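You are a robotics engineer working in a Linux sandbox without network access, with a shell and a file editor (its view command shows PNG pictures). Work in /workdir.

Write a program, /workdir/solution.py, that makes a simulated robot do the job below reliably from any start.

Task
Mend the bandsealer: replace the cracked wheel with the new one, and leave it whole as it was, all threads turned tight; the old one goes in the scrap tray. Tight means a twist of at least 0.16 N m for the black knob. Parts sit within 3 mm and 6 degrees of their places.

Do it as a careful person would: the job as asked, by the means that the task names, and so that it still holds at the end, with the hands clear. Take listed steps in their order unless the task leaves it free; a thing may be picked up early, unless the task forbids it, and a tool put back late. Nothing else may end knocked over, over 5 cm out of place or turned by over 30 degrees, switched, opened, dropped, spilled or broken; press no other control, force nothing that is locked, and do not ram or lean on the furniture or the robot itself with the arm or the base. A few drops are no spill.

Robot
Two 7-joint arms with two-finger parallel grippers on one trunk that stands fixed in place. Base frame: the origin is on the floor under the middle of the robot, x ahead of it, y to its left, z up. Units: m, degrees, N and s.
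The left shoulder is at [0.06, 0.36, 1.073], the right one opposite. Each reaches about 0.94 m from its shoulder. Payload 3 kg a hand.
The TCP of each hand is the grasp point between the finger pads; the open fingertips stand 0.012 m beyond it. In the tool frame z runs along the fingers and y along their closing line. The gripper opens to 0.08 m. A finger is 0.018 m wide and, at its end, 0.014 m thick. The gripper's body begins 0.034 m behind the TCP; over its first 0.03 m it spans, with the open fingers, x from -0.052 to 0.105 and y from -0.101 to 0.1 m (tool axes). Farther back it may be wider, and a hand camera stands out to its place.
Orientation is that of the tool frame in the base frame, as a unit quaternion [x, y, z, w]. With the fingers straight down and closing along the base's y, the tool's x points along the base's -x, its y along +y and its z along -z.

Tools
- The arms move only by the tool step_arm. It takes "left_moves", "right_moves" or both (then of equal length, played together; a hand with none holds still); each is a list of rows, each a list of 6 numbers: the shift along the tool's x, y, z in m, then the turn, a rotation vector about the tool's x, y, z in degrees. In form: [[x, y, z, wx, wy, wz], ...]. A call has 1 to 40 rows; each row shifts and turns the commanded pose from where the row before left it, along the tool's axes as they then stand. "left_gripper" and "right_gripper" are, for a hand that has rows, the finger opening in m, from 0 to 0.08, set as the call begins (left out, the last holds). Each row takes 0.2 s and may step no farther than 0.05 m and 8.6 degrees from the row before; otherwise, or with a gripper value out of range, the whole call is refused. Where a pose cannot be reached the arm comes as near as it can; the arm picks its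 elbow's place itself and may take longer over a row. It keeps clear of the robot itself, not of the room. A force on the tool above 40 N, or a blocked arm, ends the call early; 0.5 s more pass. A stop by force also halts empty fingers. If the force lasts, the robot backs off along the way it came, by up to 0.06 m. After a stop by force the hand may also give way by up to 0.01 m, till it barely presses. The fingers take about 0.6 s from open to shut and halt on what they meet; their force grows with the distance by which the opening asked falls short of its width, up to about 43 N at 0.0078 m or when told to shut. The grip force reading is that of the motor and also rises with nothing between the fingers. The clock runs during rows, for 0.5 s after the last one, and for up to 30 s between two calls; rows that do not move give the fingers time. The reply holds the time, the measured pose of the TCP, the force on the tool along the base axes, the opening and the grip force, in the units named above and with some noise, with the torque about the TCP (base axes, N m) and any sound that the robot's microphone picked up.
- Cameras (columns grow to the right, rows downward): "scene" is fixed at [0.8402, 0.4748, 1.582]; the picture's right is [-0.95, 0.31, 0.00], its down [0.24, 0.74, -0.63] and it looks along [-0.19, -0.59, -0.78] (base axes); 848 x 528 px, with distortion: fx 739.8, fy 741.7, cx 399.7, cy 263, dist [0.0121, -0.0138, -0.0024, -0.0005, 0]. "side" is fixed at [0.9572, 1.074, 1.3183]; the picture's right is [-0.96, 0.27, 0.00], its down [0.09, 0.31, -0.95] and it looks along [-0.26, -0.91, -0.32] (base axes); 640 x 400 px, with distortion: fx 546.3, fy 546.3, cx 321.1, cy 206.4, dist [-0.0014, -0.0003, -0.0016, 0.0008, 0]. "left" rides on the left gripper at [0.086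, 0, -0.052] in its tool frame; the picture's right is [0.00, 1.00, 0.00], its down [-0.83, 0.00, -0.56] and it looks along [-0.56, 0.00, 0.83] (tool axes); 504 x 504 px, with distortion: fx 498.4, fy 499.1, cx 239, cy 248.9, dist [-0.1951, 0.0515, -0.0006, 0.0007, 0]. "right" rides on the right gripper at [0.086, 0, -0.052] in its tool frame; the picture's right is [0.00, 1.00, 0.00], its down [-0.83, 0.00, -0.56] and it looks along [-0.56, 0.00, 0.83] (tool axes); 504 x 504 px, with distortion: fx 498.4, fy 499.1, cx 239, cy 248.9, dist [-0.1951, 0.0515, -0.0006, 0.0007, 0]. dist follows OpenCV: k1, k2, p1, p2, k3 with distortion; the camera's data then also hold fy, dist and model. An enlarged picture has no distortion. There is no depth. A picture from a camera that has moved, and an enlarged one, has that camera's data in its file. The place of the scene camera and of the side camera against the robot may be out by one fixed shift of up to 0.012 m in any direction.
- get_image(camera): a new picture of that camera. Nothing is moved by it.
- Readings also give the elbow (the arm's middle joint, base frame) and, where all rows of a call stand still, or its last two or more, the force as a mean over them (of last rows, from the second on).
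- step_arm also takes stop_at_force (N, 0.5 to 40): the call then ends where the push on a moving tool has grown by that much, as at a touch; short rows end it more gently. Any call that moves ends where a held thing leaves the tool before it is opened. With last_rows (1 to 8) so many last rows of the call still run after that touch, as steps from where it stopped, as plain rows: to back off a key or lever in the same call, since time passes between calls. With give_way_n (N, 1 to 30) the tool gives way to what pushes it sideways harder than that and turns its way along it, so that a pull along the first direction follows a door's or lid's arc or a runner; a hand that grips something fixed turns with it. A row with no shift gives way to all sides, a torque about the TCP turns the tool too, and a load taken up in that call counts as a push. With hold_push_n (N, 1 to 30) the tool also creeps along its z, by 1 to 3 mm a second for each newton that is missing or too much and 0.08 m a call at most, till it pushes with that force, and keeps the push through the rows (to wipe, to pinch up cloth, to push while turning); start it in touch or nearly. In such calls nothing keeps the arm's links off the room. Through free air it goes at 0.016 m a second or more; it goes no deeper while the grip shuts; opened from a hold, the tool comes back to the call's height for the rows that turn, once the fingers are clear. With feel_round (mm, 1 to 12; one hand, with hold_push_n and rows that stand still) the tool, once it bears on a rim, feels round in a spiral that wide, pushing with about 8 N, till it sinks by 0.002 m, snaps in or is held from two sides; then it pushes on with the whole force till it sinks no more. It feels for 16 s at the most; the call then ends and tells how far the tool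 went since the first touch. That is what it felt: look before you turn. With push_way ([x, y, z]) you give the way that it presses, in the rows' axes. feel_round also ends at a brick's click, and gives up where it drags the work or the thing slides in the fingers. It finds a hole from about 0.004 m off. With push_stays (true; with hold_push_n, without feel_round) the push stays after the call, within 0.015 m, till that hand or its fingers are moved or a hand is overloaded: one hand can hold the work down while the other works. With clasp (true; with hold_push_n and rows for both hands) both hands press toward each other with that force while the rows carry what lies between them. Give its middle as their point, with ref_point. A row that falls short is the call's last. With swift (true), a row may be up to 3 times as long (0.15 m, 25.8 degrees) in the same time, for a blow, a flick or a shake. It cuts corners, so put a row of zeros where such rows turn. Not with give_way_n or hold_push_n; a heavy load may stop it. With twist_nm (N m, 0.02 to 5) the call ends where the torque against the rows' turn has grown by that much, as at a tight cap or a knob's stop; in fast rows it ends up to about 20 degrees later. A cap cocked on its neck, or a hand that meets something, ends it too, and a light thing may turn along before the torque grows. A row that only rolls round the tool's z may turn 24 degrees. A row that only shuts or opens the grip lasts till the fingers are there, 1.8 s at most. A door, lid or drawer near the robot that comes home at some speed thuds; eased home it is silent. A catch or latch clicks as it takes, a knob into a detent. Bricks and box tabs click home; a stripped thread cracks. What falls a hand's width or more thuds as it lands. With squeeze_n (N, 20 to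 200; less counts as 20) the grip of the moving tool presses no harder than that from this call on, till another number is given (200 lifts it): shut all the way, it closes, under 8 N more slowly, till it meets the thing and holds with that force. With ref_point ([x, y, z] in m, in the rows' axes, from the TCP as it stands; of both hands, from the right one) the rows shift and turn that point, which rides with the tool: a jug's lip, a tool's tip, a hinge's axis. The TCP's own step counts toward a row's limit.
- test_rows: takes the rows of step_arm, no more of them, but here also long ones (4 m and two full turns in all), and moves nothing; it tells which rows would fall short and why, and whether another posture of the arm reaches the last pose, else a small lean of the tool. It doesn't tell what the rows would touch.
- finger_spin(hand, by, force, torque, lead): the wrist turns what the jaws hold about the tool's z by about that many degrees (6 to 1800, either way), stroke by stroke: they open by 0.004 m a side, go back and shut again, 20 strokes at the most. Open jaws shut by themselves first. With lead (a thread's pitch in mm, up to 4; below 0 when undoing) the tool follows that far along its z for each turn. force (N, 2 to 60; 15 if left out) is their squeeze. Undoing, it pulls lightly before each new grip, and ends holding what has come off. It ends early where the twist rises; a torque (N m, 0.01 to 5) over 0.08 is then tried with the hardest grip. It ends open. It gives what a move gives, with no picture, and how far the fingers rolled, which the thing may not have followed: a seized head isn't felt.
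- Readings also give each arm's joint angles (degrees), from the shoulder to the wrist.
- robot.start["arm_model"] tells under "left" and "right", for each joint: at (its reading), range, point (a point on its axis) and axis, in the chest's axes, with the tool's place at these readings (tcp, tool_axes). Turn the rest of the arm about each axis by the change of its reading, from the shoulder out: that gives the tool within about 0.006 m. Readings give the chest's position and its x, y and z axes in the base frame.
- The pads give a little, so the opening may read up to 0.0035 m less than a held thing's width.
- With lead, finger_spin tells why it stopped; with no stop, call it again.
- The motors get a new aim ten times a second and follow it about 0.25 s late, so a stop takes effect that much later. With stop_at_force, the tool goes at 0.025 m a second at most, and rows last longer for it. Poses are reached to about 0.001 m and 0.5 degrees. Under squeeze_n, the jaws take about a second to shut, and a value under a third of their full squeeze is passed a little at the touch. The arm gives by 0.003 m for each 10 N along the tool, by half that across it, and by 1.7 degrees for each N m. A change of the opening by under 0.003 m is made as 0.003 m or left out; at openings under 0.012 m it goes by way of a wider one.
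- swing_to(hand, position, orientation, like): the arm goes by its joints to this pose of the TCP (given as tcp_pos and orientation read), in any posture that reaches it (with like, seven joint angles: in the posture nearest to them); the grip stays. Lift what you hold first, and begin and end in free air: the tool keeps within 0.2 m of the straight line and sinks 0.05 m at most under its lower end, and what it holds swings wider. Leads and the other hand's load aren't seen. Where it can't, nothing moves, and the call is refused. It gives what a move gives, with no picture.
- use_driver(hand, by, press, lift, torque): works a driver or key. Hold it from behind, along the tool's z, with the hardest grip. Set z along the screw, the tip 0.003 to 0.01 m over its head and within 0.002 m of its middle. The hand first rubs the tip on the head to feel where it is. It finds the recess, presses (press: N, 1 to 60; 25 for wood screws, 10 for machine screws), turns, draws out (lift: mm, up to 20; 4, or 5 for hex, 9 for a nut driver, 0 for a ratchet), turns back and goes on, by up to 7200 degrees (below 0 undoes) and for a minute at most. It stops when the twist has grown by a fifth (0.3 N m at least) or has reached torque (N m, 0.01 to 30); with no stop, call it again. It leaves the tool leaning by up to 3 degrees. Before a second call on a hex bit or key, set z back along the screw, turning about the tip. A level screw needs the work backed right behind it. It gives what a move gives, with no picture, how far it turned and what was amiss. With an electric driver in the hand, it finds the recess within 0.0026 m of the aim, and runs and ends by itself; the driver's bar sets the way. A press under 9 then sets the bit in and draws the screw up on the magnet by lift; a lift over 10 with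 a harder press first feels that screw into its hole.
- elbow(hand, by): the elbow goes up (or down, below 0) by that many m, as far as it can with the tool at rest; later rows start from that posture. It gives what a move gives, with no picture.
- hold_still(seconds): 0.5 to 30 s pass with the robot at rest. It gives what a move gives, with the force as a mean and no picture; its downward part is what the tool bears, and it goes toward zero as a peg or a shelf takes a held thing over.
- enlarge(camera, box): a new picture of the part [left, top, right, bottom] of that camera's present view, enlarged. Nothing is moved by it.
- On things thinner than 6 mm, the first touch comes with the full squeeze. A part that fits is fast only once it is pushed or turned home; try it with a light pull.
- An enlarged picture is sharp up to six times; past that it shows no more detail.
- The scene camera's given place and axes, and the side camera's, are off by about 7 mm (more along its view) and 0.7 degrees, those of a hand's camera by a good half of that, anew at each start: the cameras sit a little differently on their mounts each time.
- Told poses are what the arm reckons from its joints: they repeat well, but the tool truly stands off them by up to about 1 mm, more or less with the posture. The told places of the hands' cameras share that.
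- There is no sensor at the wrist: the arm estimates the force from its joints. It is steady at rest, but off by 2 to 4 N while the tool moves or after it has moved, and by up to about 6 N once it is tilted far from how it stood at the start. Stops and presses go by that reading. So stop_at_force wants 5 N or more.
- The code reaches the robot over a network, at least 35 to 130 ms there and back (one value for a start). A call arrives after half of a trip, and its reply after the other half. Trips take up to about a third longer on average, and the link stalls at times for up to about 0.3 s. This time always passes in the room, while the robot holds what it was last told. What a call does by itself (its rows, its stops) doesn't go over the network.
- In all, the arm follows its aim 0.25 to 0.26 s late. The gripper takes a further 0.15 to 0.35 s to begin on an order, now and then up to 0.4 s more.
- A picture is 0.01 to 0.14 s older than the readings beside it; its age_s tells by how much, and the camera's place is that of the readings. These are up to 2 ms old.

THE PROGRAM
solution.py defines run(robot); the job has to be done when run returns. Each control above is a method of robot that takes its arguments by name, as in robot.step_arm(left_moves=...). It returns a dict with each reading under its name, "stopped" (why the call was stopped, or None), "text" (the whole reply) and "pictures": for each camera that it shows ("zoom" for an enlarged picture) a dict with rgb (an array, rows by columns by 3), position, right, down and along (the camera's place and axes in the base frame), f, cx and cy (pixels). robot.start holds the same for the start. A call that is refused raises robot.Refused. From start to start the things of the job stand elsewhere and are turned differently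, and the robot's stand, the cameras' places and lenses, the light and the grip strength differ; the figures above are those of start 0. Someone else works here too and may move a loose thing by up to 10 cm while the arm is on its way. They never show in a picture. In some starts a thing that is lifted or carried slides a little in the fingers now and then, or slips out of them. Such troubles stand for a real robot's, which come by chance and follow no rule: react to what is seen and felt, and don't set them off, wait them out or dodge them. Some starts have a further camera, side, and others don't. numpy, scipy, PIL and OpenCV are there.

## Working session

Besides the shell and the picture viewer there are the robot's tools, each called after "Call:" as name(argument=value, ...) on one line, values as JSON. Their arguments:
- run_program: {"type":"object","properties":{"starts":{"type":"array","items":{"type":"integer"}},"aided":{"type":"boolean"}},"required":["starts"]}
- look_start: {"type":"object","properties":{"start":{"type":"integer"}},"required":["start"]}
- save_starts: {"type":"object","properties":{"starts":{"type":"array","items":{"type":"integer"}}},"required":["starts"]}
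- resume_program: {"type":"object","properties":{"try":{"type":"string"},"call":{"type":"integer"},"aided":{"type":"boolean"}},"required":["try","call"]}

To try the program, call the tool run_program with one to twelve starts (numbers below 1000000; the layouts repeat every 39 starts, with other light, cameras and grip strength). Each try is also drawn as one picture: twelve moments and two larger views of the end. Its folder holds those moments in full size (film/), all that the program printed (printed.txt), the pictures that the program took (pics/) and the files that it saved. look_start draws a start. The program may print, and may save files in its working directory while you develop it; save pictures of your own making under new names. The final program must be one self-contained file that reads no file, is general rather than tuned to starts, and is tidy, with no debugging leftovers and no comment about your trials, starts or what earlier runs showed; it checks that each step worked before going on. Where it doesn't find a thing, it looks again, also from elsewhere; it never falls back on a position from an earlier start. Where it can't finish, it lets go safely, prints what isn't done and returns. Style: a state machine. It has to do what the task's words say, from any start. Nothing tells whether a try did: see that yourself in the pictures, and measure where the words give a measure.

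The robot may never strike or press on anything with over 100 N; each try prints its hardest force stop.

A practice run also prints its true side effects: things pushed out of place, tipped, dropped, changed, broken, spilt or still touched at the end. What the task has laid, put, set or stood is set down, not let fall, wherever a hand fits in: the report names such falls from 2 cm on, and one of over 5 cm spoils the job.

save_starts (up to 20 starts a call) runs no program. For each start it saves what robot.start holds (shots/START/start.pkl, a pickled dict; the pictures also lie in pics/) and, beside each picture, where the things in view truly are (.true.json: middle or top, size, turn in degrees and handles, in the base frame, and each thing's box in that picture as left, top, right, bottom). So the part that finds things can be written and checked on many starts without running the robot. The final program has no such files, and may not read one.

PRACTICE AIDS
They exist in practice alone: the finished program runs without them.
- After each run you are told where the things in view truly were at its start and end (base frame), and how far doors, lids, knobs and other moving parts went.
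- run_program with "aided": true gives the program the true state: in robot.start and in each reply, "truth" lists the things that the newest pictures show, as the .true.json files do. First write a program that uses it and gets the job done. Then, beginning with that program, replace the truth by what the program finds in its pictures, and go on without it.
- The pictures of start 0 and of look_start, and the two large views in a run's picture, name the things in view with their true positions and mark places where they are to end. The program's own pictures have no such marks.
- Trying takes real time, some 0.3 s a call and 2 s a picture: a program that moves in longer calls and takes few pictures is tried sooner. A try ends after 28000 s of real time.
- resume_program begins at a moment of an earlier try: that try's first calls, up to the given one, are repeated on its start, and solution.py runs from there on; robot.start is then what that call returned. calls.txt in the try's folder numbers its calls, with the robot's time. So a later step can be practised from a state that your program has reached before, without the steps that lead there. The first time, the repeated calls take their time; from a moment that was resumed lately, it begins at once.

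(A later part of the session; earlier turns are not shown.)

```bash
cd /workdir && cat src/e_room.py src/f_job.py
```

```text
# -------------------------------------------------------------------------------------- clearance

def box_skin(box, spacing):
    """Points spread over the faces of a box (x from, x to, y from, y to, z from, z to)."""
    low, high = np.reshape(box, (3, 2)).T
    axes = [np.linspace(a, b, 2 + int((b - a) / spacing)) for a, b in zip(low, high)]
    points = np.stack(np.meshgrid(*axes), -1).reshape(-1, 3)
    return points[((points == low) | (points == high)).any(1)]


def hand_skin(opening):
    finger = np.vstack([box_skin(box, 0.008) for box in FINGER_BOXES]) + [0, opening / 2, 0]
    return np.vstack([finger, finger * [1, -1, 1], *(box_skin(box, 0.013) for box in HAND_BOXES)])


class Room:
    """Heights of all that stands on the bench, on a grid in the sealer's frame."""
    CELL, HALF, LEVELS = 0.002, 0.55, 190

    def __init__(self):
        self.points = np.zeros((0, 3))  # what stereo has shown, in the base frame
        self.grid = Plan((0, 0), self.HALF, self.CELL).at(0.0)
        self.to_sealer, self.distance = None, None

    def cells(self, points):
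        """Grid indices (level, row, column) of points in the sealer's frame."""
        index = np.rint((points - [-self.HALF, -self.HALF, BENCH_Z]) / self.CELL).astype(int)
        return tuple(np.clip(index[..., axis], 0, size - 1) for axis, size in ((2, self.LEVELS), (1, len(self.grid)), (0, len(self.grid))))

    def strange_things(self):
        """Heights of what stereo has shown beside the sealer, taller than any loose part."""
        x, y, z = (points := apply(self.to_sealer, self.points)).T
        beside = np.maximum.reduce([DECK_BOX[0] - x, x - DECK_BOX[1], DECK_BOX[2] - y, y - DECK_BOX[3]]) > 0.025
        points = points[beside & (z > BENCH_Z + 0.042) & (np.maximum(abs(x), abs(y)) < self.HALF)]
        heights = np.full(self.grid.shape[:2], BENCH_Z, np.float32)
        np.maximum.at(heights, self.cells(points)[1:], points[:, 2] + 0.006)
        heights = cv2.morphologyEx(heights, cv2.MORPH_CLOSE, np.ones((21, 21)))
        return cv2.dilate(heights, cv2.getStructuringElement(cv2.MORPH_ELLIPSE, (5, 5)))

    def update(self, sealer, tray, parts):
        """Work out the distance to the nearest thing. Height over a thing counts threefold."""
        self.to_sealer = inverse(sealer)
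        heights, x, y = self.strange_things(), self.grid[..., 0], self.grid[..., 1]
        solids = [((x >= x0) & (x <= x1) & (y >= y0) & (y <= y1), top) for x0, x1, y0, y1, top in SEALER_BOXES]
        posts = SEALER_POSTS + [(apply(self.to_sealer, part.pose[:3, 3]), part.radius) for part in parts]
        solids += [(np.hypot(x - top[0], y - top[1]) <= radius, top[2]) for top, radius in posts]
        if tray is not None:
            outside = (abs(apply(inverse(tray) @ sealer, self.grid)[..., :2]) - TRAY_HALF).max(2)
            solids.append(((outside < 0.002) & (outside > -TRAY_WALL - 0.002), BENCH_Z + TRAY_H))
        for mask, top in solids:
            heights[mask] = np.maximum(heights[mask], top)
        self.distance, below = np.zeros((self.LEVELS, *heights.shape), np.uint8), 0
        for level in range(1, self.LEVELS):
            free = (heights < BENCH_Z + level * self.CELL).astype(np.uint8)
            below = np.minimum(cv2.distanceTransform(free, cv2.DIST_L2, 5), below + 3)
            self.distance[level] = np.minimum(below * self.CELL * 1000, 255)

    def gap(self, points):
        return self.distance[self.cells(apply(self.to_sealer, points))] / 1000

    def in_sight(self, eyes, point):
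        return self.gap(np.linspace(eyes, point + 0.006 * UP, 120)).min(0) > 0

    def clearance(self, hand, tools, skin):
        """For a list of tool poses, the least gap of the skin's points, the wrist and the forearm."""
        points = skin @ tools[:, :3, :3].transpose(0, 2, 1) + tools[:, None, :3, 3]
        wrist = hand.wrist(tools)
        arm = [tools[:, :3, 3] - back * tools[:, :3, 2] for back in (0.13, 0.17, 0.21)]
        arm += [wrist + along * unit(hand.shoulder - wrist) for along in (0.0, 0.06, 0.12)]
        return np.minimum(self.gap(points).min(1), self.gap(np.array(arm)).min(0) - 0.062)

    def cost(self, hand, tools, skin):
        """The cost of tool poses at which a part is taken or left, with the way in and out."""
        shape, tools = tools.shape[:-2], tools.reshape(-1, 4, 4)
        lifted = tools.copy()
        lifted[:, 2, 3] = np.maximum(tools[:, 2, 3], 0.05 - self.to_sealer[2, 3])
        cost = np.max([hand.strain(poses) for poses in (tools, backed(tools), lifted)], 0)
        fit = np.isfinite(cost)
        gap = np.min([self.clearance(hand, backed(tools[fit], back), skin) for back in (0, 0.015, 0.035, HOVER)], 0)
        cost[fit] += np.where(gap > 0.003, (np.maximum(0.02 - gap, 0) / 0.008) ** 2, np.inf)
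        return cost.reshape(shape)


# ---------------------------------------------------------------------------- looking and handling

class Worker:
    """Knows where things are, and can look for, take and put down the loose parts."""

    def __init__(self, robot):
        readings = dict(robot.start)
        self.robot, self.room = robot, Room()
        self.hands = [Hand(robot, name, readings) for name in ("left", "right")]
        self.hand = self.fitter = None  # the hand in use, and the one that works at the shaft
        self.sealer = self.tray = None
        self.knob = Part("knob", "dark", spot_knob, knob_outline, KNOB_R, KNOB_H, 45, 0.005)
        self.old = Part("cracked wheel", "brown", spot_wheel, wheel_outline, WHEEL_R, WHEEL_H, 90, 0.002)
        self.new = Part("new wheel", "red", spot_wheel, wheel_outline, WHEEL_R, WHEEL_H, 90, 0.002)

    @property
    def bench(self):
        return USUAL_BENCH if self.sealer is None else self.sealer[2, 3] + BENCH_Z

    @property
    def floors(self):
        return self.bench, self.sealer[2, 3] + DECK_Z

    def map_room(self, without=None):
        parts = [part for part in (self.knob, self.old, self.new)
                 if part is not without and part is not self.hand.part and part.pose is not None]
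        self.room.update(self.sealer, self.tray, parts)

    def use(self, hand):
        """Work with this hand from now on; the other one waits at its own side."""
        if hand is not self.hand:
            self.hand = self.hand or next(other for other in self.hands if other is not hand)
            self.park()
            self.hand = hand

    def park(self):
        self.travel(tool_pose(self.hand.shoulder + [0.3, 0.1 * np.sign(self.hand.shoulder[1]), 0.08], 0))

    def travel(self, goal):
        """Go to a pose in free air, rising on the way as far as the things in between require."""
        hand, start = self.hand, self.hand.tool
        if self.sealer is None:
            return hand.go(goal)
        self.map_room()
        skin = hand_skin(hand.opening)
        if hand.part:
            skin = np.vstack([skin, apply(hand.held, np.vstack([circle(hand.part.radius * share, -hand.part.height) for share in (0.3, 0.7, 1)]))])
        for height in np.arange(min(start[2, 3], goal[2, 3]), self.bench + OVERLOOK + 0.06, 0.01):
            first, last = (raised(end, max(height - end[2, 3], 0)) for end in (start, goal))
            if self.room.clearance(hand, raised(hand.path(first, last, 0.01), -0.008), skin).min() > 0.012:
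                for corner in (first, last, goal):
                    if apart(hand.tool, corner) > (0.002, 0) or corner is last:
                        hand.go(corner)
                return None
        raise Setback("there is no clear way")

    def overlook(self, point, attempt=0):
        """A picture of a place from high up; further attempts look from other sides."""
        hand, tools = self.hand, GRIPS[abs(LEANS) <= 20].reshape(-1, 4, 4).copy()
        cameras = tools @ hand.mount
        length = (self.bench + OVERLOOK + cameras[:, 2, 3] - point[2]) / -cameras[:, 2, 2]
        eyes = point - length[:, None] * cameras[:, :3, 2]
        tools[:, :3, 3] = eyes - cameras[:, :3, 3]
        side = np.degrees(np.arctan2(*(point[:2] - FRONT)[::-1])) + (0, 50, -50)[attempt % 3]
        cost = hand.strain(tools) + (wrap(yaw_of(tools) - side) / 40) ** 2 + ((length - 0.45) / 0.15) ** 2
        cost += (np.linalg.norm(tools[:, :2, 3] - FRONT, axis=1) / 0.3) ** 4
        if self.sealer is not None:
            self.map_room()
            cost += 10 * np.mean([~self.room.in_sight(eyes, point + aside) for aside in circle(0.035, 0, 8)], 0)
        if not hand.part:
            hand.open(0.06)
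        self.travel(tools[cost.argmin()])
        return hand.view()

    def scan(self, view):
        """Add what a view shows to the map, with two more pictures from close by."""
        views, inward = [view], np.append(unit(self.hand.shoulder[:2] - view.tool[:2, 3]), 0)
        for shift in (0.04 * np.cross(UP, inward) + 0.01 * UP, 0.025 * UP - 0.035 * unit(view.tool[:3, 0] * [-1, -1, 0])):
            self.hand.move(pose(shift) @ view.tool)
            views.append(self.hand.view())
        self.room.points = np.vstack([self.room.points, stereo_points(views)])

    def leads(self, last, spot):
        """Places worth a look: the last known one, what the fixed cameras suggest, the whole bench."""
        if last is not None:
            yield last[:3, 3]
        middle = FRONT + [0.2, 0] if self.sealer is None else self.sealer[:2, 3]
        cameras = [name for name in ("scene", "side") if name in self.robot.start["pictures"]]
        views = [View(self.robot.get_image(camera=name)["pictures"][name]) for name in cameras]
        spots = [item for view in views for item in spot(view, Plan(middle, 0.6, 0.003))]
        for _, point in sorted(spots, key=lambda item: -item[0])[:4]:
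            yield point
        for x, y in ((0, 0), (0, 0.25), (0, -0.25), (0.22, 0.12), (0.22, -0.12), (-0.22, 0.12), (-0.22, -0.12)):
            yield np.append(middle + [x, y], self.bench)

    def find_sealer(self):
        def spot(view, plan):
            return [(score, frame[:3, 3]) for score, frame in spot_sealer(view, plan, USUAL_BENCH - BENCH_Z)]

        for attempt, point in enumerate(self.leads(None, spot)):
            self.use(self.handiest(point))
            view = self.overlook(point, attempt)
            for _, guess in spot_sealer(view, Plan(point, 0.3), USUAL_BENCH - BENCH_Z):
                found, share = fit_outline(view, guess, sealer_outline, [0.01] * 3 + [0.3, 0.3, 5], (0.008, 0.005, 0.003, 0.001, 0.001))
                if share > 0.55:
                    return levelled(found)
        raise Setback("the sealer is not to be seen")

    def handiest(self, point):
        return min(self.hands, key=lambda hand: abs(np.linalg.norm(point[:2] - hand.shoulder[:2]) - 0.52))

    def find(self, part):
        def spot(view, plan):
            return [item for floor in self.floors for item in part.spot(view, plan, floor + part.height, part.colour)]

        last, part.pose = part.pose, None
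        for attempt, point in enumerate(self.leads(last, spot)):
            view = self.overlook(point, attempt)
            found = part.detect(view, Plan(point, 0.3), self.floors)
            if found:
                self.scan(view)
                self.map_room()
            for candidate in found:
                if self.room.in_sight(view.camera[:3, 3], candidate[:3, 3]):
                    part.pose = levelled(candidate)
                    return
        raise Setback(f"the {part.name} is not to be seen")

    def find_tray(self):
        def spot(view, plan):
            score, frame = spot_tray(view, plan, self.bench)
            return [(score, frame[:3, 3])] if score > 0 else []

        for attempt, point in enumerate(self.leads(self.tray, spot)):
            view = self.overlook(point, attempt)
            score, frame = spot_tray(view, Plan(point, 0.3), self.bench)
            if score > 0.6:
                self.tray = frame
                if not self.hand.part:
                    self.scan(view)
                return
        raise Setback("the scrap tray is not to be seen")

    def refine(self, part):
        """Measure a part from close by. Tells whether it is about where it was thought to be."""
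        view, expected = self.hand.view(), part.pose
        found, share = part.measure(view, expected)
        if share < 0.6:
            floor = expected[2, 3] - part.height
            found = next(iter(part.detect(view, Plan(expected[:2, 3], 0.12), [floor])), None)
        if found is None:
            return None
        part.pose = levelled(found)
        distance, angle = apart(expected, part.pose)
        return distance < 0.008 and (angle < 8 or part is self.knob)

    def grip_costs(self, hand, part, place):
        """The cost of each grip (by lean and yaw) on a part that lies at a place."""
        self.map_room(without=part)
        return self.room.cost(hand, backed(place, part.depth) @ GRIPS, hand_skin(part.opening))

    def take(self, part, choose):
        """Grip a part. choose() gives the hand and the tool's pose for the part as it lies now."""
        for _ in range(4):
            hand, tool = choose()
            offset = tool[:3, 3] - part.pose[:3, 3]
            self.use(hand)
            if not hand.calibrated:
                self.overlook(part.pose[:3, 3])
            hand.open(part.opening)
            self.travel(backed(tool))
            there = self.refine(part)
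            if there:
                break
            if there is None:
                self.find(part)
        else:
            raise Setback(f"the {part.name} does not stay in one place")
        tool[:3, 3] = part.pose[:3, 3] + offset
        hand.go(backed(tool, 0.03))
        hand.go(tool, 0.005, TOUCH)
        hand.settle(tool)

    def close(self, part):
        hand = self.hand
        hand.grip(0.0)
        if abs(hand.opening - 2 * part.radius) > 0.004:
            raise Setback(f"the fingers did not close on the {part.name}")
        hand.part, hand.held = part, inverse(hand.tool) @ part.pose

    def gauge(self):
        """Measure how the part sits in the fingers. A tilt too small to trust is left out."""
        hand = self.hand
        expected = hand.tool @ hand.held
        found, share = hand.part.measure(hand.view(), expected, 0.002, 3.0)
        if share > 0.5:
            change = inverse(expected) @ found
            hand.held = hand.held @ (levelled(change) if tilt_of(change) < 2 else change)
        return share > 0.5

    def carry(self, places, step, height):
        """Bring the held part to a height over the best of some places, turned by a multiple of step."""
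        hand = self.hand
        goals = np.array([place @ yawed(angle) for place in places for angle in range(0, 360, step)])
        tools = goals @ inverse(hand.held)
        self.map_room()
        cost = self.room.cost(hand, tools, hand_skin(hand.part.opening)) + (hand.turn_between(hand.tool, tools) / 200) ** 2
        if not np.isfinite(cost.min()):
            raise Setback(f"there is no room to put the {hand.part.name} down")
        self.travel(raised(tools[cost.argmin()], height))
        self.gauge()
        return goals[cost.argmin()]

    def lower(self, goal):
        """Let the held part down to a pose, feeling for what is under it."""
        hand = self.hand
        tool = goal @ inverse(hand.held)
        hand.go(raised(tool, 0.035))
        hand.move(raised(tool, 0.006), 0.005, TOUCH) and hand.move(raised(tool, -0.001), 0.002, TOUCH)
        if hand.tool[2, 3] > tool[2, 3] + 0.008:
            raise Setback(f"something is in the {hand.part.name}'s way")

    def release(self):
        hand, part = self.hand, self.hand.part
        part.pose, hand.part = levelled(hand.tool @ hand.held), None
        hand.open(part.opening)
        hand.go(backed(hand.tool))


# ---------------------------------------------------------------------------------------- the job

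class State(Enum):
    SURVEY = auto()
    UNSCREW = auto()
    PARK_KNOB = auto()
    TAKE_OLD = auto()
    SCRAP_OLD = auto()
    TAKE_NEW = auto()
    REST_NEW = auto()
    FIT_NEW = auto()
    TAKE_KNOB = auto()
    START_KNOB = auto()
    TIGHTEN = auto()
    CHECK = auto()
    DONE = auto()


class Job(Worker):
    """Each state is the method of the same name, which gives the next state or raises a Setback."""

    def __init__(self, robot):
        super().__init__(robot)
        self.state, self.visits, self.shaft, self.rest = State.SURVEY, Counter(), None, None

    def run(self):
        while self.state is not State.DONE:
            self.visits[self.state] += 1
            if self.visits[self.state] > 2:
                print("not done", self.state)
                return
            try:
                self.state = getattr(self, self.state.name.lower())()
            except Setback as setback:
                print(f"{self.state.name}: {setback}")
                return

    def survey(self):
        self.sealer = self.find_sealer()
        self.fitter = self.handiest(self.sealer[:3, 3])
        self.use(self.fitter)
        self.old.pose, self.knob.pose = self.sealer, raised(self.sealer, KNOB_H)
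        self.scan(self.overlook(apply(self.sealer, [0, 0.12, DECK_Z])))
        self.find(self.new)
        self.find_tray()
        self.hand.open(0.06)
        self.travel(backed(self.over_shaft(0), 0.11))
        found, share = fit_outline(self.hand.view(), self.sealer, sealer_outline, [0.005] * 3 + [0.3, 0.3, 2])
        if share < 0.55 or not self.hand.calibrated:
            raise Setback("the sealer could not be measured")
        self.sealer = levelled(found)
        self.old.pose, self.knob.pose = self.sealer, raised(self.sealer, KNOB_H)
        return State.UNSCREW

    def over_shaft(self, height):
        """The tool upright on the shaft's axis, with its camera on the side away from the drive wheel."""
        return self.sealer @ tool_pose(height * UP, 90)

    def spin(self, by, **options):
        """Turn the knob along its thread. Gives the reason why that ended early, if it did."""
        hand, knob = self.hand, self.knob
        hand.go(pose(knob.pose[:3, 3] - knob.depth * UP, self.over_shaft(0)[:3, :3]), 0.005, TOUCH)
        reply = hand.call("finger_spin", hand=hand.name, by=by, force=25, lead=np.sign(by) * THREAD_PITCH, **options)
        knob.pose = pose(hand.tool[:3, 3] + knob.depth * UP, knob.pose[:3, :3])
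        return reply["stopped"]

    def approach_knob(self):
        self.use(self.fitter)
        self.hand.open(self.knob.opening)
        self.travel(backed(self.over_shaft(self.knob.pose[2, 3] - self.sealer[2, 3] - self.knob.depth), 0.04))
        if not self.refine(self.knob):
            raise Setback("the knob is not on its stud")

    def unscrew(self):
        hand = self.fitter
        self.approach_knob()
        for _ in range(6):
            self.spin(-720)
            if hand.opening < 2 * KNOB_R + 0.003:
                self.close(self.knob)
                hand.go(raised(hand.tool, 0.02), 0.005, TOUCH)
                return State.PARK_KNOB
        raise Setback("the knob does not come off")

    def park_knob(self):
        self.lower(self.carry([self.sealer @ pose(KNOB_REST + KNOB_H * UP)], 10, 0.04))
        self.release()
        self.refine(self.knob)
        return State.TAKE_OLD

    def best_grip(self, part, options):
        """The cheapest (hand, tool pose) from a list of (hand, costs by lean and yaw); None if none will do."""
        hand, costs = min(options, key=lambda option: option[1].min())
        costs = costs + (LEANS[:, None] / 20) ** 2
        if np.isfinite(costs.min()):
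            return hand, backed(part.pose, part.depth) @ GRIPS[np.unravel_index(costs.argmin(), costs.shape)]
        return None

    def tray_places(self):
        return [self.tray @ pose([x, y, TRAY_WALL + WHEEL_H]) for x, y in ((0, 0), (0, 0.015), (0, -0.015), (0.008, 0), (-0.008, 0))]

    def take_old(self):
        def choose():
            hand = self.fitter
            there = self.grip_costs(hand, self.old, self.tray_places()[0]).min(1, keepdims=True)
            return self.best_grip(self.old, [(hand, self.grip_costs(hand, self.old, self.old.pose) + there + (wrap(YAWS + yaw_of(inverse(self.sealer) @ self.old.pose) - 90) / 45) ** 2)])

        hand = self.fitter
        self.take(self.old, choose)
        found, share = self.old.measure(hand.view(), self.old.pose, 0.001, 0.5)
        self.shaft = levelled(found) if share > 0.5 else self.old.pose
        self.close(self.old)
        hand.go(raised(hand.tool, WHEEL_H + STUD_TOP + 0.012), 0.005, 25)
        return State.SCRAP_OLD

    def scrap_old(self):
        for _ in range(4):
            goal = self.carry(self.tray_places(), 10, 0.1)
            score, tray = spot_tray(self.hand.view(), Plan(self.tray[:2, 3], 0.2), self.bench)
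            if score < 0.15:
                self.find_tray()
                continue
            moved, self.tray = apart(tray, self.tray)[0], tray
            if moved < 0.01:
                break
        self.lower(goal)
        self.release()
        self.refine(self.old)
        return State.TAKE_NEW

    def rests(self, part):
        """Places to leave a wheel: on the deck, or on the bench between it and the sealer."""
        corners = apply(self.sealer, [[x, y, BENCH_Z] for x in DECK_BOX[:2] for y in DECK_BOX[2:4]])
        foot = np.append(part.pose[:2, 3], self.bench)
        feet = np.vstack([apply(self.sealer, WHEEL_RESTS), *(np.linspace(foot, corner, 4, endpoint=False)[1:] for corner in corners)])
        self.map_room(without=part)
        return [yawed(yaw_of(self.shaft), foot + part.height * UP) for foot in feet
                if self.room.gap(foot + circle(part.radius, 0.012)).min() > 0.006]

    def fitting_costs(self, place):
        """The cost of each grip on the new wheel at a place, if the fitter takes it straight to the shaft."""
        turned = wrap(YAWS + yaw_of(inverse(self.sealer) @ self.shaft) - 90)
        at_shaft = self.grip_costs(self.fitter, self.new, self.shaft) + (turned / 45) ** 2
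        at_shaft[(LEANS < -20) | (LEANS > 10)] = at_shaft[:, abs(turned) > 50] = np.inf
        quarters = [np.roll(at_shaft, shift, 1) for shift in range(0, len(YAWS), len(YAWS) // 4)]
        return self.grip_costs(self.fitter, self.new, place) + np.min(quarters, 0)

    def take_new(self):
        def choose():
            self.rest = None
            direct = self.fitting_costs(self.new.pose)
            if direct.min() < 7:
                return self.best_grip(self.new, [(self.fitter, direct)])
            rests = [(rest, self.fitting_costs(rest).min()) for rest in self.rests(self.new)]
            options = []
            for hand in self.hands:
                here = self.grip_costs(hand, self.new, self.new.pose)
                if np.isfinite(here.min()):
                    for rest, then in rests:
                        options.append((hand, here + then + self.grip_costs(hand, self.new, rest).min(1, keepdims=True), rest))
            hand, costs, self.rest = min(options, key=lambda option: option[1].min())
            return self.best_grip(self.new, [(hand, costs)])

        self.take(self.new, choose)
        self.close(self.new)
        self.hand.go(raised(self.hand.tool, 0.02), 0.01)
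        return State.FIT_NEW if self.rest is None else State.REST_NEW

    def rest_new(self):
        self.lower(self.carry([self.rest], 10, 0.04))
        self.release()
        self.refine(self.new)
        return State.TAKE_NEW

    def fit_new(self):
        hand = self.hand
        turned = [self.shaft @ yawed(angle) for angle in range(0, 360, 90)]
        place = min(turned, key=lambda place: abs(wrap(yaw_of(place @ inverse(hand.held)) - yaw_of(self.over_shaft(0)))))
        goal = self.carry([place], 360, WHEEL_H + STUD_TOP + 0.012)
        tool = goal @ inverse(hand.held)
        hand.settle(raised(tool, WHEEL_H + STUD_TOP + 0.005))
        hand.go(raised(tool, WHEEL_H + 0.003), 0.003, TOUCH)
        hand.settle(raised(tool, WHEEL_H + 0.003))
        hand.move(raised(tool, -0.001), 0.002, TOUCH)
        if hand.tool[2, 3] > tool[2, 3] + 0.002:
            raise Setback("the new wheel does not go down")
        self.release()
        self.refine(self.new)
        return State.TAKE_KNOB

    def take_knob(self):
        def choose():
            hand = self.fitter
            there = self.grip_costs(hand, self.knob, raised(self.sealer, KNOB_H + 0.008)).min(1, keepdims=True)
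            return self.best_grip(self.knob, [(hand, self.grip_costs(hand, self.knob, self.knob.pose) + there + (LEANS[:, None] / 5) ** 2)])

        self.take(self.knob, choose)
        self.close(self.knob)
        self.hand.go(raised(self.hand.tool, 0.02), 0.01)
        return State.START_KNOB

    def start_knob(self):
        hand = self.hand
        place = raised(self.shaft, KNOB_H + 0.008)
        place = place @ yawed(yaw_of(self.over_shaft(0)) - yaw_of(place @ inverse(hand.held)))
        goal = self.carry([place], 360, 0.02)
        tool = goal @ inverse(hand.held)
        hand.settle(raised(tool, 0.008))
        hand.move(raised(tool, -0.002), 0.001, 6)
        self.knob.pose = levelled(hand.tool @ hand.held)
        hand.part = None
        hand.call("finger_spin", hand=hand.name, by=360, force=25, lead=THREAD_PITCH, torque=TIGHT)
        self.knob.pose = levelled(hand.tool @ hand.held)
        return State.TIGHTEN

    def tighten(self):
        for _ in range(10):
            if self.spin(360, torque=TIGHT):
                break
        self.hand.go(backed(self.hand.tool))
        self.refine(self.knob)
        return State.CHECK

    def check(self):
        self.park()
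        return State.DONE


def run(robot):
    Job(robot).run()
```

```bash
cd /workdir && cat src/z_debug.py dev.py ed.py t11.py tab.py && ls runs runs/011* && cat runs/011*/printed.txt | tail -20 && tail -40 runs/011*/log.txt
```

```text
# ---- development layer
import pickle, sys, time as _t
_LOG = open("log.txt", "w"); _SH = []; _TR = {}; _N = [0]; _J = []
def _six(m): return np.r_[m[:3, 3] * 1000, Rotation.from_matrix(m[:3, :3]).as_rotvec(degrees=True)].round(1).tolist()
def _log(*a): print(*a, file=_LOG, flush=True)
class _Spy:
    def __init__(s, r): s._r = r; s.start = r.start; s.Refused = r.Refused
    def __getattr__(s, n):
        f = getattr(s._r, n)
        def g(**k):
            r = f(**k); _N[0] += 1
            for t in r.get("truth") or []: _TR[t["name"]] = t
            h = k.get("hand") or ("left" if "left_moves" in k else "right")
            if n in ("get_image", "enlarge"): _log(_N[0], n, k.get("camera"))
            elif n == "test_rows": _log(_N[0], n, r["text"][:200])
            else:
                extra = [l for l in r["text"].split("\n") if not l.startswith(("left_", "right_", "chest", "time", "left joints", "right joints", "stops so", "stopped"))]
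                T = pose(r[h + "_tcp_pos"], Rotation.from_quat(r[h + "_orientation"]).as_matrix())
                _log(_N[0], n[:4], h[0], len(k.get(h + "_moves", [])), *[f"{a[-7:]}={b}" for a, b in k.items() if "moves" not in a and a != "hand"], "t", r["time"], r[h + "_tcp_pos"],
                     "yaw %.1f lean %.1f" % (yaw_of(T), 180 - tilt_of(T)), "F", r[h + "_ft_force"], "Mz", r[h + "_moment"][2], "w", r[h + "_opening"], "q7", r[h + "_joint angles"][-1], (r["stopped"] or "")[:260], extra or "")
            return r
        return g
def _wrapm(cls, name, post):
    f = getattr(cls, name)
    def g(self, *a, **k):
        r = f(self, *a, **k); post(self, r, *a, **k); return r
    setattr(cls, name, g)
_TN = {"knob": "black knob"}
def _pm(part, r, view, guess, *a, **k):
    t = _TR.get(_TN.get(part.name, part.name)); e = ""
    if t:
        top = np.array(t["centre"]) + UP * part.height / 2
        e = "err %s yaw %.1f truetilt %s" % (((r[0][:3, 3] - top) * 1000).round(1).tolist(), wrap(yaw_of(r[0]) - t["yaw"] - (22.5 if part.name == "knob" else 0), part.symmetry), t["tilt"])
    _log("   measure", part.name, "share %.2f" % r[1], "d %.2f" % apart(view.camera, r[0])[0], "moved", _six(inverse(guess) @ r[0]), "tilt %.1f" % tilt_of(r[0]), e)
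_wrapm(Part, "measure", _pm)
def _pv(h, v):
    _SH.append(dict(n=_N[0], hand=h.name, pic=h.readings["pictures"][h.name], tool=v.tool, opening=v.opening, mount=h.mount, truth=dict(_TR), state=_J[0].state.name))
_wrapm(Hand, "view", _pv)
_fo = fit_outline
def fit_outline(view, guess, outline, *a, **k):
    r = _fo(view, guess, outline, *a, **k)
    if outline in (sealer_outline, finger_outline): _log("   fit", outline.__name__, "share %.2f" % r[1], "moved", _six(inverse(guess) @ r[0]), "at", _six(r[0]))
    return r
_st = spot_tray
def spot_tray(view, plan, bench):
    r = _st(view, plan, bench); t = _TR.get("scrap tray")
    _log("   tray %.2f" % r[0], r[1] is not None and (r[1][:2, 3].round(3), round(float(yaw_of(r[1])))), t and (t["centre"], t["yaw"] % 180))
    return r
for _s in State:
    if hasattr(Job, _s.name.lower()):
        def _mk(name):
            f = getattr(Job, name)
            def g(self):
                _log("==", name, "cpu %.0f" % _t.process_time())
                try: return f(self)
                except Setback as e: _log("!! setback", e); raise
            setattr(Job, name, g)
        _mk(_s.name.lower())
def run(robot):
    job = Job(_Spy(robot)); _J.append(job)
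    try: job.run()
    finally:
        print(dict((k.name, v) for k, v in job.visits.items() if v != 1), job.state.name)
        pickle.dump(dict(shots=_SH, points=job.room.points, sealer=job.sealer, tray=job.tray), open("dump.pkl", "wb"))
from per import *
import per,pickle
np.set_printoptions(suppress=True,linewidth=170,precision=2)
def six(m): return np.r_[m[:3,3]*1000,Rotation.from_matrix(m[:3,:3]).as_rotvec(degrees=True)]
def dump(run):
    import glob
    return pickle.load(open(glob.glob(f'runs/{run}*/dump.pkl')[0],'rb'))
def shot(D,n): return [s for s in D['shots'] if s['n']==n][0]
def mk(s): return View(s['pic'],s['tool']@s['mount'],s['tool'],s['opening'])
W=Worker.__new__(Worker)
KNOB=Part("knob", "dark", spot_knob, knob_outline, KNOB_R, KNOB_H, 45, 0.005)
OLD=Part("cracked wheel", "brown", spot_wheel, wheel_outline, WHEEL_R, WHEEL_H, 90, 0.002)
NEW=Part("new wheel", "red", spot_wheel, wheel_outline, WHEEL_R, WHEEL_H, 90, 0.002)
def true(s,part):
    t=s['truth'][{'knob':'black knob'}.get(part.name,part.name)]
    return yawed(t['yaw']+(22.5 if part.name=='knob' else 0),np.array(t['centre'])+UP*part.height/2)
def draw(v,frame,outline,s=2,crop=None):
    im=cv2.resize(v.rgb.astype(np.uint8),None,fx=s,fy=s,interpolation=cv2.INTER_CUBIC)
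    loc=inverse(v.camera)@frame
    for p,t,_ in outline(v,inverse(loc)[:3,3]):
        for u in v.pixels(apply(loc,p)): cv2.circle(im,tuple(np.round((u+.5)*s-.5).astype(int)),1,(0,255,0),-1)
    p,px,n,tr=find_edges(v,frame,outline,2.5,True)
    for u in px: cv2.circle(im,tuple(np.round((u+.5)*s-.5).astype(int)),1,(0,0,255),-1)
    if crop:
        c=(v.project(apply(frame,[0,0,-.01]))*s).astype(int);c=np.clip(c,crop//2,504*s-crop//2);im=im[c[1]-crop//2:c[1]+crop//2,c[0]-crop//2:c[0]+crop//2]
    return im[...,::-1]
class FakeRobot:
    def __init__(s,i): s.start=pickle.load(open(f'shots/{i%39}/start.pkl','rb'))
def job_from(run,start):
    D=dump(run);J=Job(FakeRobot(start));J.sealer,J.tray,J.room.points=D['sealer'],D['tray'],D['points']
    J.hand=J.fitter=J.handiest(J.sealer[:3,3]);T=D['shots'][-1]
    for p in (J.knob,J.old,J.new):
        try:p.pose=true(T,p)
        except KeyError:pass
    J.shaft=J.sealer
    return J
def topview(J):
    J.map_room();h=(J.room.distance==0).sum(0)*2
    return cv2.applyColorMap(np.clip(h*1.3,0,255).astype(np.uint8),cv2.COLORMAP_JET)[::-1]
import re
def sub(f,a,b,n=1):
    p='/workdir/src/'+f;s=open(p).read()
    assert a in s,(f,a)
    open(p,'w').write(s.replace(a,b) if n==0 else s.replace(a,b,n))
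def fn(f,name,new):
    """replace a def (method or function) by new text"""
    p='/workdir/src/'+f;s=open(p).read()
    m=re.search(r'^( *)def '+name+r'\(',s,re.M);assert m,name
    ind=len(m.group(1));rest=s[m.end():]
    e=re.search(r'\n+(?= {0,%d}[^ \n])'%ind,rest)
    end=m.end()+(e.start() if e else len(rest.rstrip('\n')))
    new=new.strip('\n')
    if not new: s=s[:m.start()].rstrip('\n')+s[end:]
    else: s=s[:m.start()]+new+s[end:]
    open(p,'w').write(s)
from dev import *
np.set_printoptions(precision=0,linewidth=250)
J=job_from('011',5)
print(J.grip_costs(J.hand,J.old,J.old.pose))
print(J.grip_costs(J.hand,J.old,J.tray_places()[0]))
cv2.imwrite('v/a.jpg',cv2.resize(topview(J),None,fx=2,fy=2,interpolation=0))
import pickle,json,glob,os
import numpy as np
def things(i):
    T={}
    for f in glob.glob(f'shots/{i}/pics/*.true.json'):
        for t in json.load(open(f))['things']: T[t['name']]=t
    return T
if __name__=='__main__':
  for i in range(39):
    T=things(i)
    K=np.array(T['cracked wheel']['centre'][:2]);a=np.radians(T['cracked wheel']['yaw'])
    ex=np.array([np.cos(a),np.sin(a)]);ey=np.array([-ex[1],ex[0]])
    def loc(n):
        if n not in T: return '       -             '
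        d=np.array(T[n]['centre'][:2])-K
        return '%6.3f %6.3f %5.0f  '%(d@ex,d@ey,(T[n]['yaw']-T['cracked wheel']['yaw']+180)%360-180)
    def dist(n):
        if n not in T: return '   -     -  '
        p=np.array(T[n]['centre'][:2])
        return '%.3f %.3f '%(np.linalg.norm(p-[.06,.36]),np.linalg.norm(p-[.06,-.36]))
    s=pickle.load(open(f'shots/{i}/start.pkl','rb'));c=s['pictures']['left']
    print('%2d'%i,'%5.0f'%T['cracked wheel']['yaw'],'new',loc('new wheel'),'tray',loc('scrap tray'),'leaf',loc('band sealer leaflet'),'| K',dist('black knob'),'N',dist('new wheel'),'T',dist('scrap tray'),c['cx'],c['cy'],c['dist'][0])
runs:
003_start1
004_start1
005_start1
006_start1
007_start26
008_start10
008_start2
008_start23
008_start26
009_start5
010_start5
011_start5

runs/011_start5:
calls.txt
dump.pkl
film
film.png
log.txt
pics
printed.txt
solution.py
  File "<frozen runpy>", line 203, in _run_module_as_main
  File "<frozen runpy>", line 88, in _run_code
  File "solution.py", line 1209, in run
    try: job.run()
         ~~~~~~~^^
  File "solution.py", line 949, in run
    self.state = getattr(self, self.state.name.lower())()
                 ~~~~~~~~~~~~~~~~~~~~~~~~~~~~~~~~~~~~~~^^
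  File "solution.py", line 1203, in g
    try: return f(self)
                ~^^^^^^
  File "solution.py", line 1025, in take_old
    self.take(self.old, choose)
    ~~~~~~~~~^^^^^^^^^^^^^^^^^^
  File "solution.py", line 852, in take
    hand, tool = choose()
    ^^^^^^^^^^
TypeError: cannot unpack non-iterable NoneType object
   tray 0.64 (array([ 0.501, -0.094]), 45) ([0.527, -0.044, 0.755], 41.0)
   tray 0.00 (array([0.003, 0.419]), 153) ([0.527, -0.044, 0.755], 41.0)
23 step l 11 t 31.0 [0.468, -0.0562, 1.0978] yaw -49.9 lean 20.3 F [-1.0, 2.4, 2.5] Mz 0.03 w 0.06 q7 6.6  
24 get_image left
   tray 0.99 (array([ 0.529, -0.046]), 42) ([0.527, -0.044, 0.755], 41.0)
25 step l 3 t 32.7 [0.4397, -0.0844, 1.1073] yaw -49.8 lean 20.4 F [-1.4, 1.5, 2.4] Mz 0.08 w 0.06 q7 10.3  
26 get_image left
27 step l 3 t 34.0 [0.4461, -0.0298, 1.1228] yaw -50.0 lean 20.2 F [-2.2, 1.4, 1.7] Mz 0.04 w 0.06 q7 3.4  
28 get_image left
29 step l 11 t 39.0 [0.5908, 0.1343, 0.9441] yaw -45.0 lean 0.2 F [-0.3, -0.3, 2.2] Mz 0.1 w 0.06 q7 -13.2  
30 get_image left
   fit sealer_outline share 0.82 moved [2.6, -1.2, 1.4, 0.2, 0.2, -0.1] at [588.0, 133.2, 835.3, 0.3, -0.2, -134.9]
== unscrew cpu 12
31 step l 1 gripper=0.0446 ueeze_n=40.0 t 40.4 [0.5916, 0.1343, 0.9448] yaw -45.0 lean 0.3 F [0.1, -0.3, 1.9] Mz 0.04 w 0.0449 q7 -13.2  
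32 step l 3 t 42.2 [0.5879, 0.1338, 0.8901] yaw -44.8 lean 0.1 F [-0.9, 1.0, 1.4] Mz 0.1 w 0.0449 q7 -8.7  
33 get_image left
   measure knob share 0.87 d 0.13 moved [-0.4, -1.1, 2.7, 0.4, 0.1, -22.3] tilt 0.4 err [-0.5, 0.3, 1.9] yaw 0.3 truetilt 0
34 step l 9 t_force=8.0 t 44.9 [0.5874, 0.1335, 0.853] yaw -44.9 lean 0.4 F [0.6, 1.6, 1.9] Mz -0.03 w 0.0449 q7 -5.9  
35 fing l 0 by=-720 force=25 lead=-1.25 t 118.9 [0.5879, 0.1338, 0.8556] yaw -44.6 lean 1.2 F [0.6, 2.5, -0.1] Mz 0.06 w 0.0455 q7 -23.8  ['fingers rolled: -720.0', 'strokes: 7']
36 step l 2 t_force=8.0 t 119.9 [0.5875, 0.1337, 0.8555] yaw -45.0 lean 0.1 F [-0.8, 2.1, 1.1] Mz 0.05 w 0.0455 q7 -25.5  
37 fing l 0 by=-720 force=25 lead=-1.25 t 185.8 [0.5877, 0.1342, 0.8593] yaw -45.2 lean 0.7 F [-1.2, -0.4, 0.5] Mz -0.12 w 0.0455 q7 -26.4  ['fingers rolled: -720.0', 'strokes: 6']
38 step l 2 t_force=8.0 t 186.8 [0.5876, 0.1342, 0.8592] yaw -44.7 lean 0.1 F [-0.6, 1.1, 1.5] Mz -0.11 w 0.0455 q7 -25.3  
39 fing l 0 by=-720 force=25 lead=-1.25 t 252.6 [0.5881, 0.1338, 0.8627] yaw -44.7 lean 0.5 F [-0.8, 1.6, 1.1] Mz 0.02 w 0.0455 q7 -25.4  ['fingers rolled: -720.0', 'strokes: 6']
40 step l 2 t_force=8.0 t 253.6 [0.5879, 0.1337, 0.8628] yaw -44.7 lean 0.3 F [-0.8, 2.3, 0.3] Mz -0.02 w 0.0455 q7 -25.1  
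41 fing l 0 by=-720 force=25 lead=-1.25 t 276.3 [0.5873, 0.1338, 0.8693] yaw 115.5 lean 0.2 F [0.0, 2.1, 0.7] Mz -0.04 w 0.0296 q7 119.1 it has come off its thread and is still held ['fingers rolled: -340.0', 'strokes: 3']
42 step l 1 gripper=0.0 ueeze_n=40.0 t 277.6 [0.5873, 0.1339, 0.8692] yaw 115.5 lean 0.2 F [0.1, 2.1, 0.8] Mz -0.04 w 0.0293 q7 119.1  
43 step l 6 t_force=8.0 t 279.4 [0.5872, 0.1339, 0.8897] yaw 115.5 lean 0.2 F [-0.6, 2.4, 1.2] Mz -0.13 w 0.0293 q7 118.7  
== park_knob cpu 13
44 step l 14 t 284.3 [0.5982, 0.0327, 0.8602] yaw 18.2 lean 0.3 F [0.2, 0.6, 1.3] Mz 0.02 w 0.0293 q7 37.2  
45 get_image left
   measure knob share 0.93 d 0.11 moved [-0.0, 0.8, -3.2, -0.9, 0.0, -21.0] tilt 0.7 err [-0.6, -0.5, 1.1] yaw -0.0 truetilt 0
46 step l 4 t 286.3 [0.5985, 0.0335, 0.8585] yaw 38.5 lean 0.4 F [-0.4, 3.1, 2.3] Mz -0.02 w 0.0293 q7 55.8  
47 step l 7 t_force=8.0 t 288.3 [0.5988, 0.0331, 0.8292] yaw 38.6 lean 0.4 F [0.0, 2.4, 2.3] Mz 0.07 w 0.0293 q7 54.8  
48 step l 5 t_force=8.0 t 289.9 [0.5991, 0.0332, 0.8257] yaw 39.3 lean 0.3 F [-3.4, 3.0, 8.2] Mz 0.02 w 0.0293 q7 55.1  
49 step l 1 gripper=0.0446 ueeze_n=40.0 t 291.6 [0.599, 0.0333, 0.8257] yaw 39.3 lean 0.3 F [-1.4, 2.1, 1.6] Mz 0.0 w 0.0444 q7 55.1  
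50 step l 4 t 293.0 [0.5987, 0.0342, 0.8823] yaw 39.3 lean 0.3 F [-1.2, 2.7, 1.9] Mz 0.04 w 0.0444 q7 57.5  
51 step l 2 t_force=8.0 t 294.0 [0.5998, 0.0328, 0.8851] yaw 39.3 lean 0.3 F [0.4, 1.7, -0.1] Mz 0.04 w 0.0444 q7 57.6  
52 get_image left
   measure knob share 0.93 d 0.15 moved [0.0, -0.7, -0.7, -0.2, -0.0, -0.0] tilt 0.2 err [0.0, -0.1, 0.9] yaw 0.0 truetilt 0
== take_old cpu 15
```

```bash
cd /workdir && ls shots/5 shots/5/pics && cat shots/5/pics/*scene.true.json | head -150; cat runs/011*/calls.txt | cut -c1-200 | head -70
```

```text
shots/5:
pics
start.pkl

shots/5/pics:
000_left.json
000_left.png
000_left.true.json
000_right.json
000_right.png
000_right.true.json
000_scene.json
000_scene.png
000_scene.true.json
000_side.json
000_side.png
000_side.true.json
{"time_s": 0.0, "things": [{"name": "new wheel", "centre": [0.788, 0.189, 0.752], "size": [0.052, 0.052, 0.024], "yaw": 156.0, "tilt": 0, "foot_top_z": [0.74, 0.764], "box": [281, 386, 329, 434]}, {"name": "black knob", "centre": [0.588, 0.134, 0.846], "size": [0.03, 0.03, 0.02], "yaw": -135.0, "tilt": 0, "foot_top_z": [0.836, 0.856], "box": [470, 300, 497, 330]}, {"name": "cracked wheel", "centre": [0.588, 0.134, 0.824], "size": [0.052, 0.052, 0.024], "yaw": -135.0, "tilt": 0, "foot_top_z": [0.812, 0.836], "box": [458, 308, 506, 352]}, {"name": "band scrap", "top": [0.527, -0.044, 0.744], "size": [0.104, 0.124], "yaw": -139.0}, {"name": "band sealer leaflet", "centre": [0.815, -0.087, 0.873], "size": [0.42, 0.193, 0.265], "yaw": -133.0, "tilt": 0, "foot_top_z": [0.74, 1.005], "box": [97, 17, 449, 378]}, {"name": "scrap tray", "centre": [0.527, -0.044, 0.755], "size": [0.11, 0.13, 0.03], "yaw": -139.0, "tilt": 0, "foot_top_z": [0.74, 0.77], "box": [451, 221, 572, 306]}]}1 0.1 s get_image
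2 0.3 s get_image
3 4.1 s step_arm
4 5.3 s step_arm
5 9.0 s step_arm
6 9.1 s get_image
7 12.6 s step_arm
8 12.8 s get_image
9 14.0 s step_arm
10 14.1 s get_image
11 15.3 s step_arm
12 15.5 s get_image
13 16.8 s get_image
14 16.9 s get_image
15 20.6 s step_arm
16 20.7 s get_image
17 22.5 s step_arm
18 22.6 s get_image
19 23.8 s step_arm
20 23.9 s get_image
21 25.7 s get_image
22 25.8 s get_image
23 31.0 s step_arm
24 31.1 s get_image
25 32.7 s step_arm
26 32.8 s get_image
27 34.0 s step_arm
28 34.1 s get_image
29 39.0 s step_arm
30 39.1 s get_image
31 40.4 s step_arm
32 42.2 s step_arm
33 42.3 s get_image
34 44.9 s step_arm
35 118.9 s finger_spin
36 119.9 s step_arm
37 185.8 s finger_spin
38 186.8 s step_arm
39 252.6 s finger_spin
40 253.6 s step_arm
41 276.3 s finger_spin
42 277.6 s step_arm
43 279.4 s step_arm
44 284.3 s step_arm
45 284.4 s get_image
46 286.3 s step_arm
47 288.3 s step_arm
48 289.9 s step_arm
49 291.6 s step_arm
50 293.0 s step_arm
51 294.0 s step_arm
52 294.3 s get_image
```

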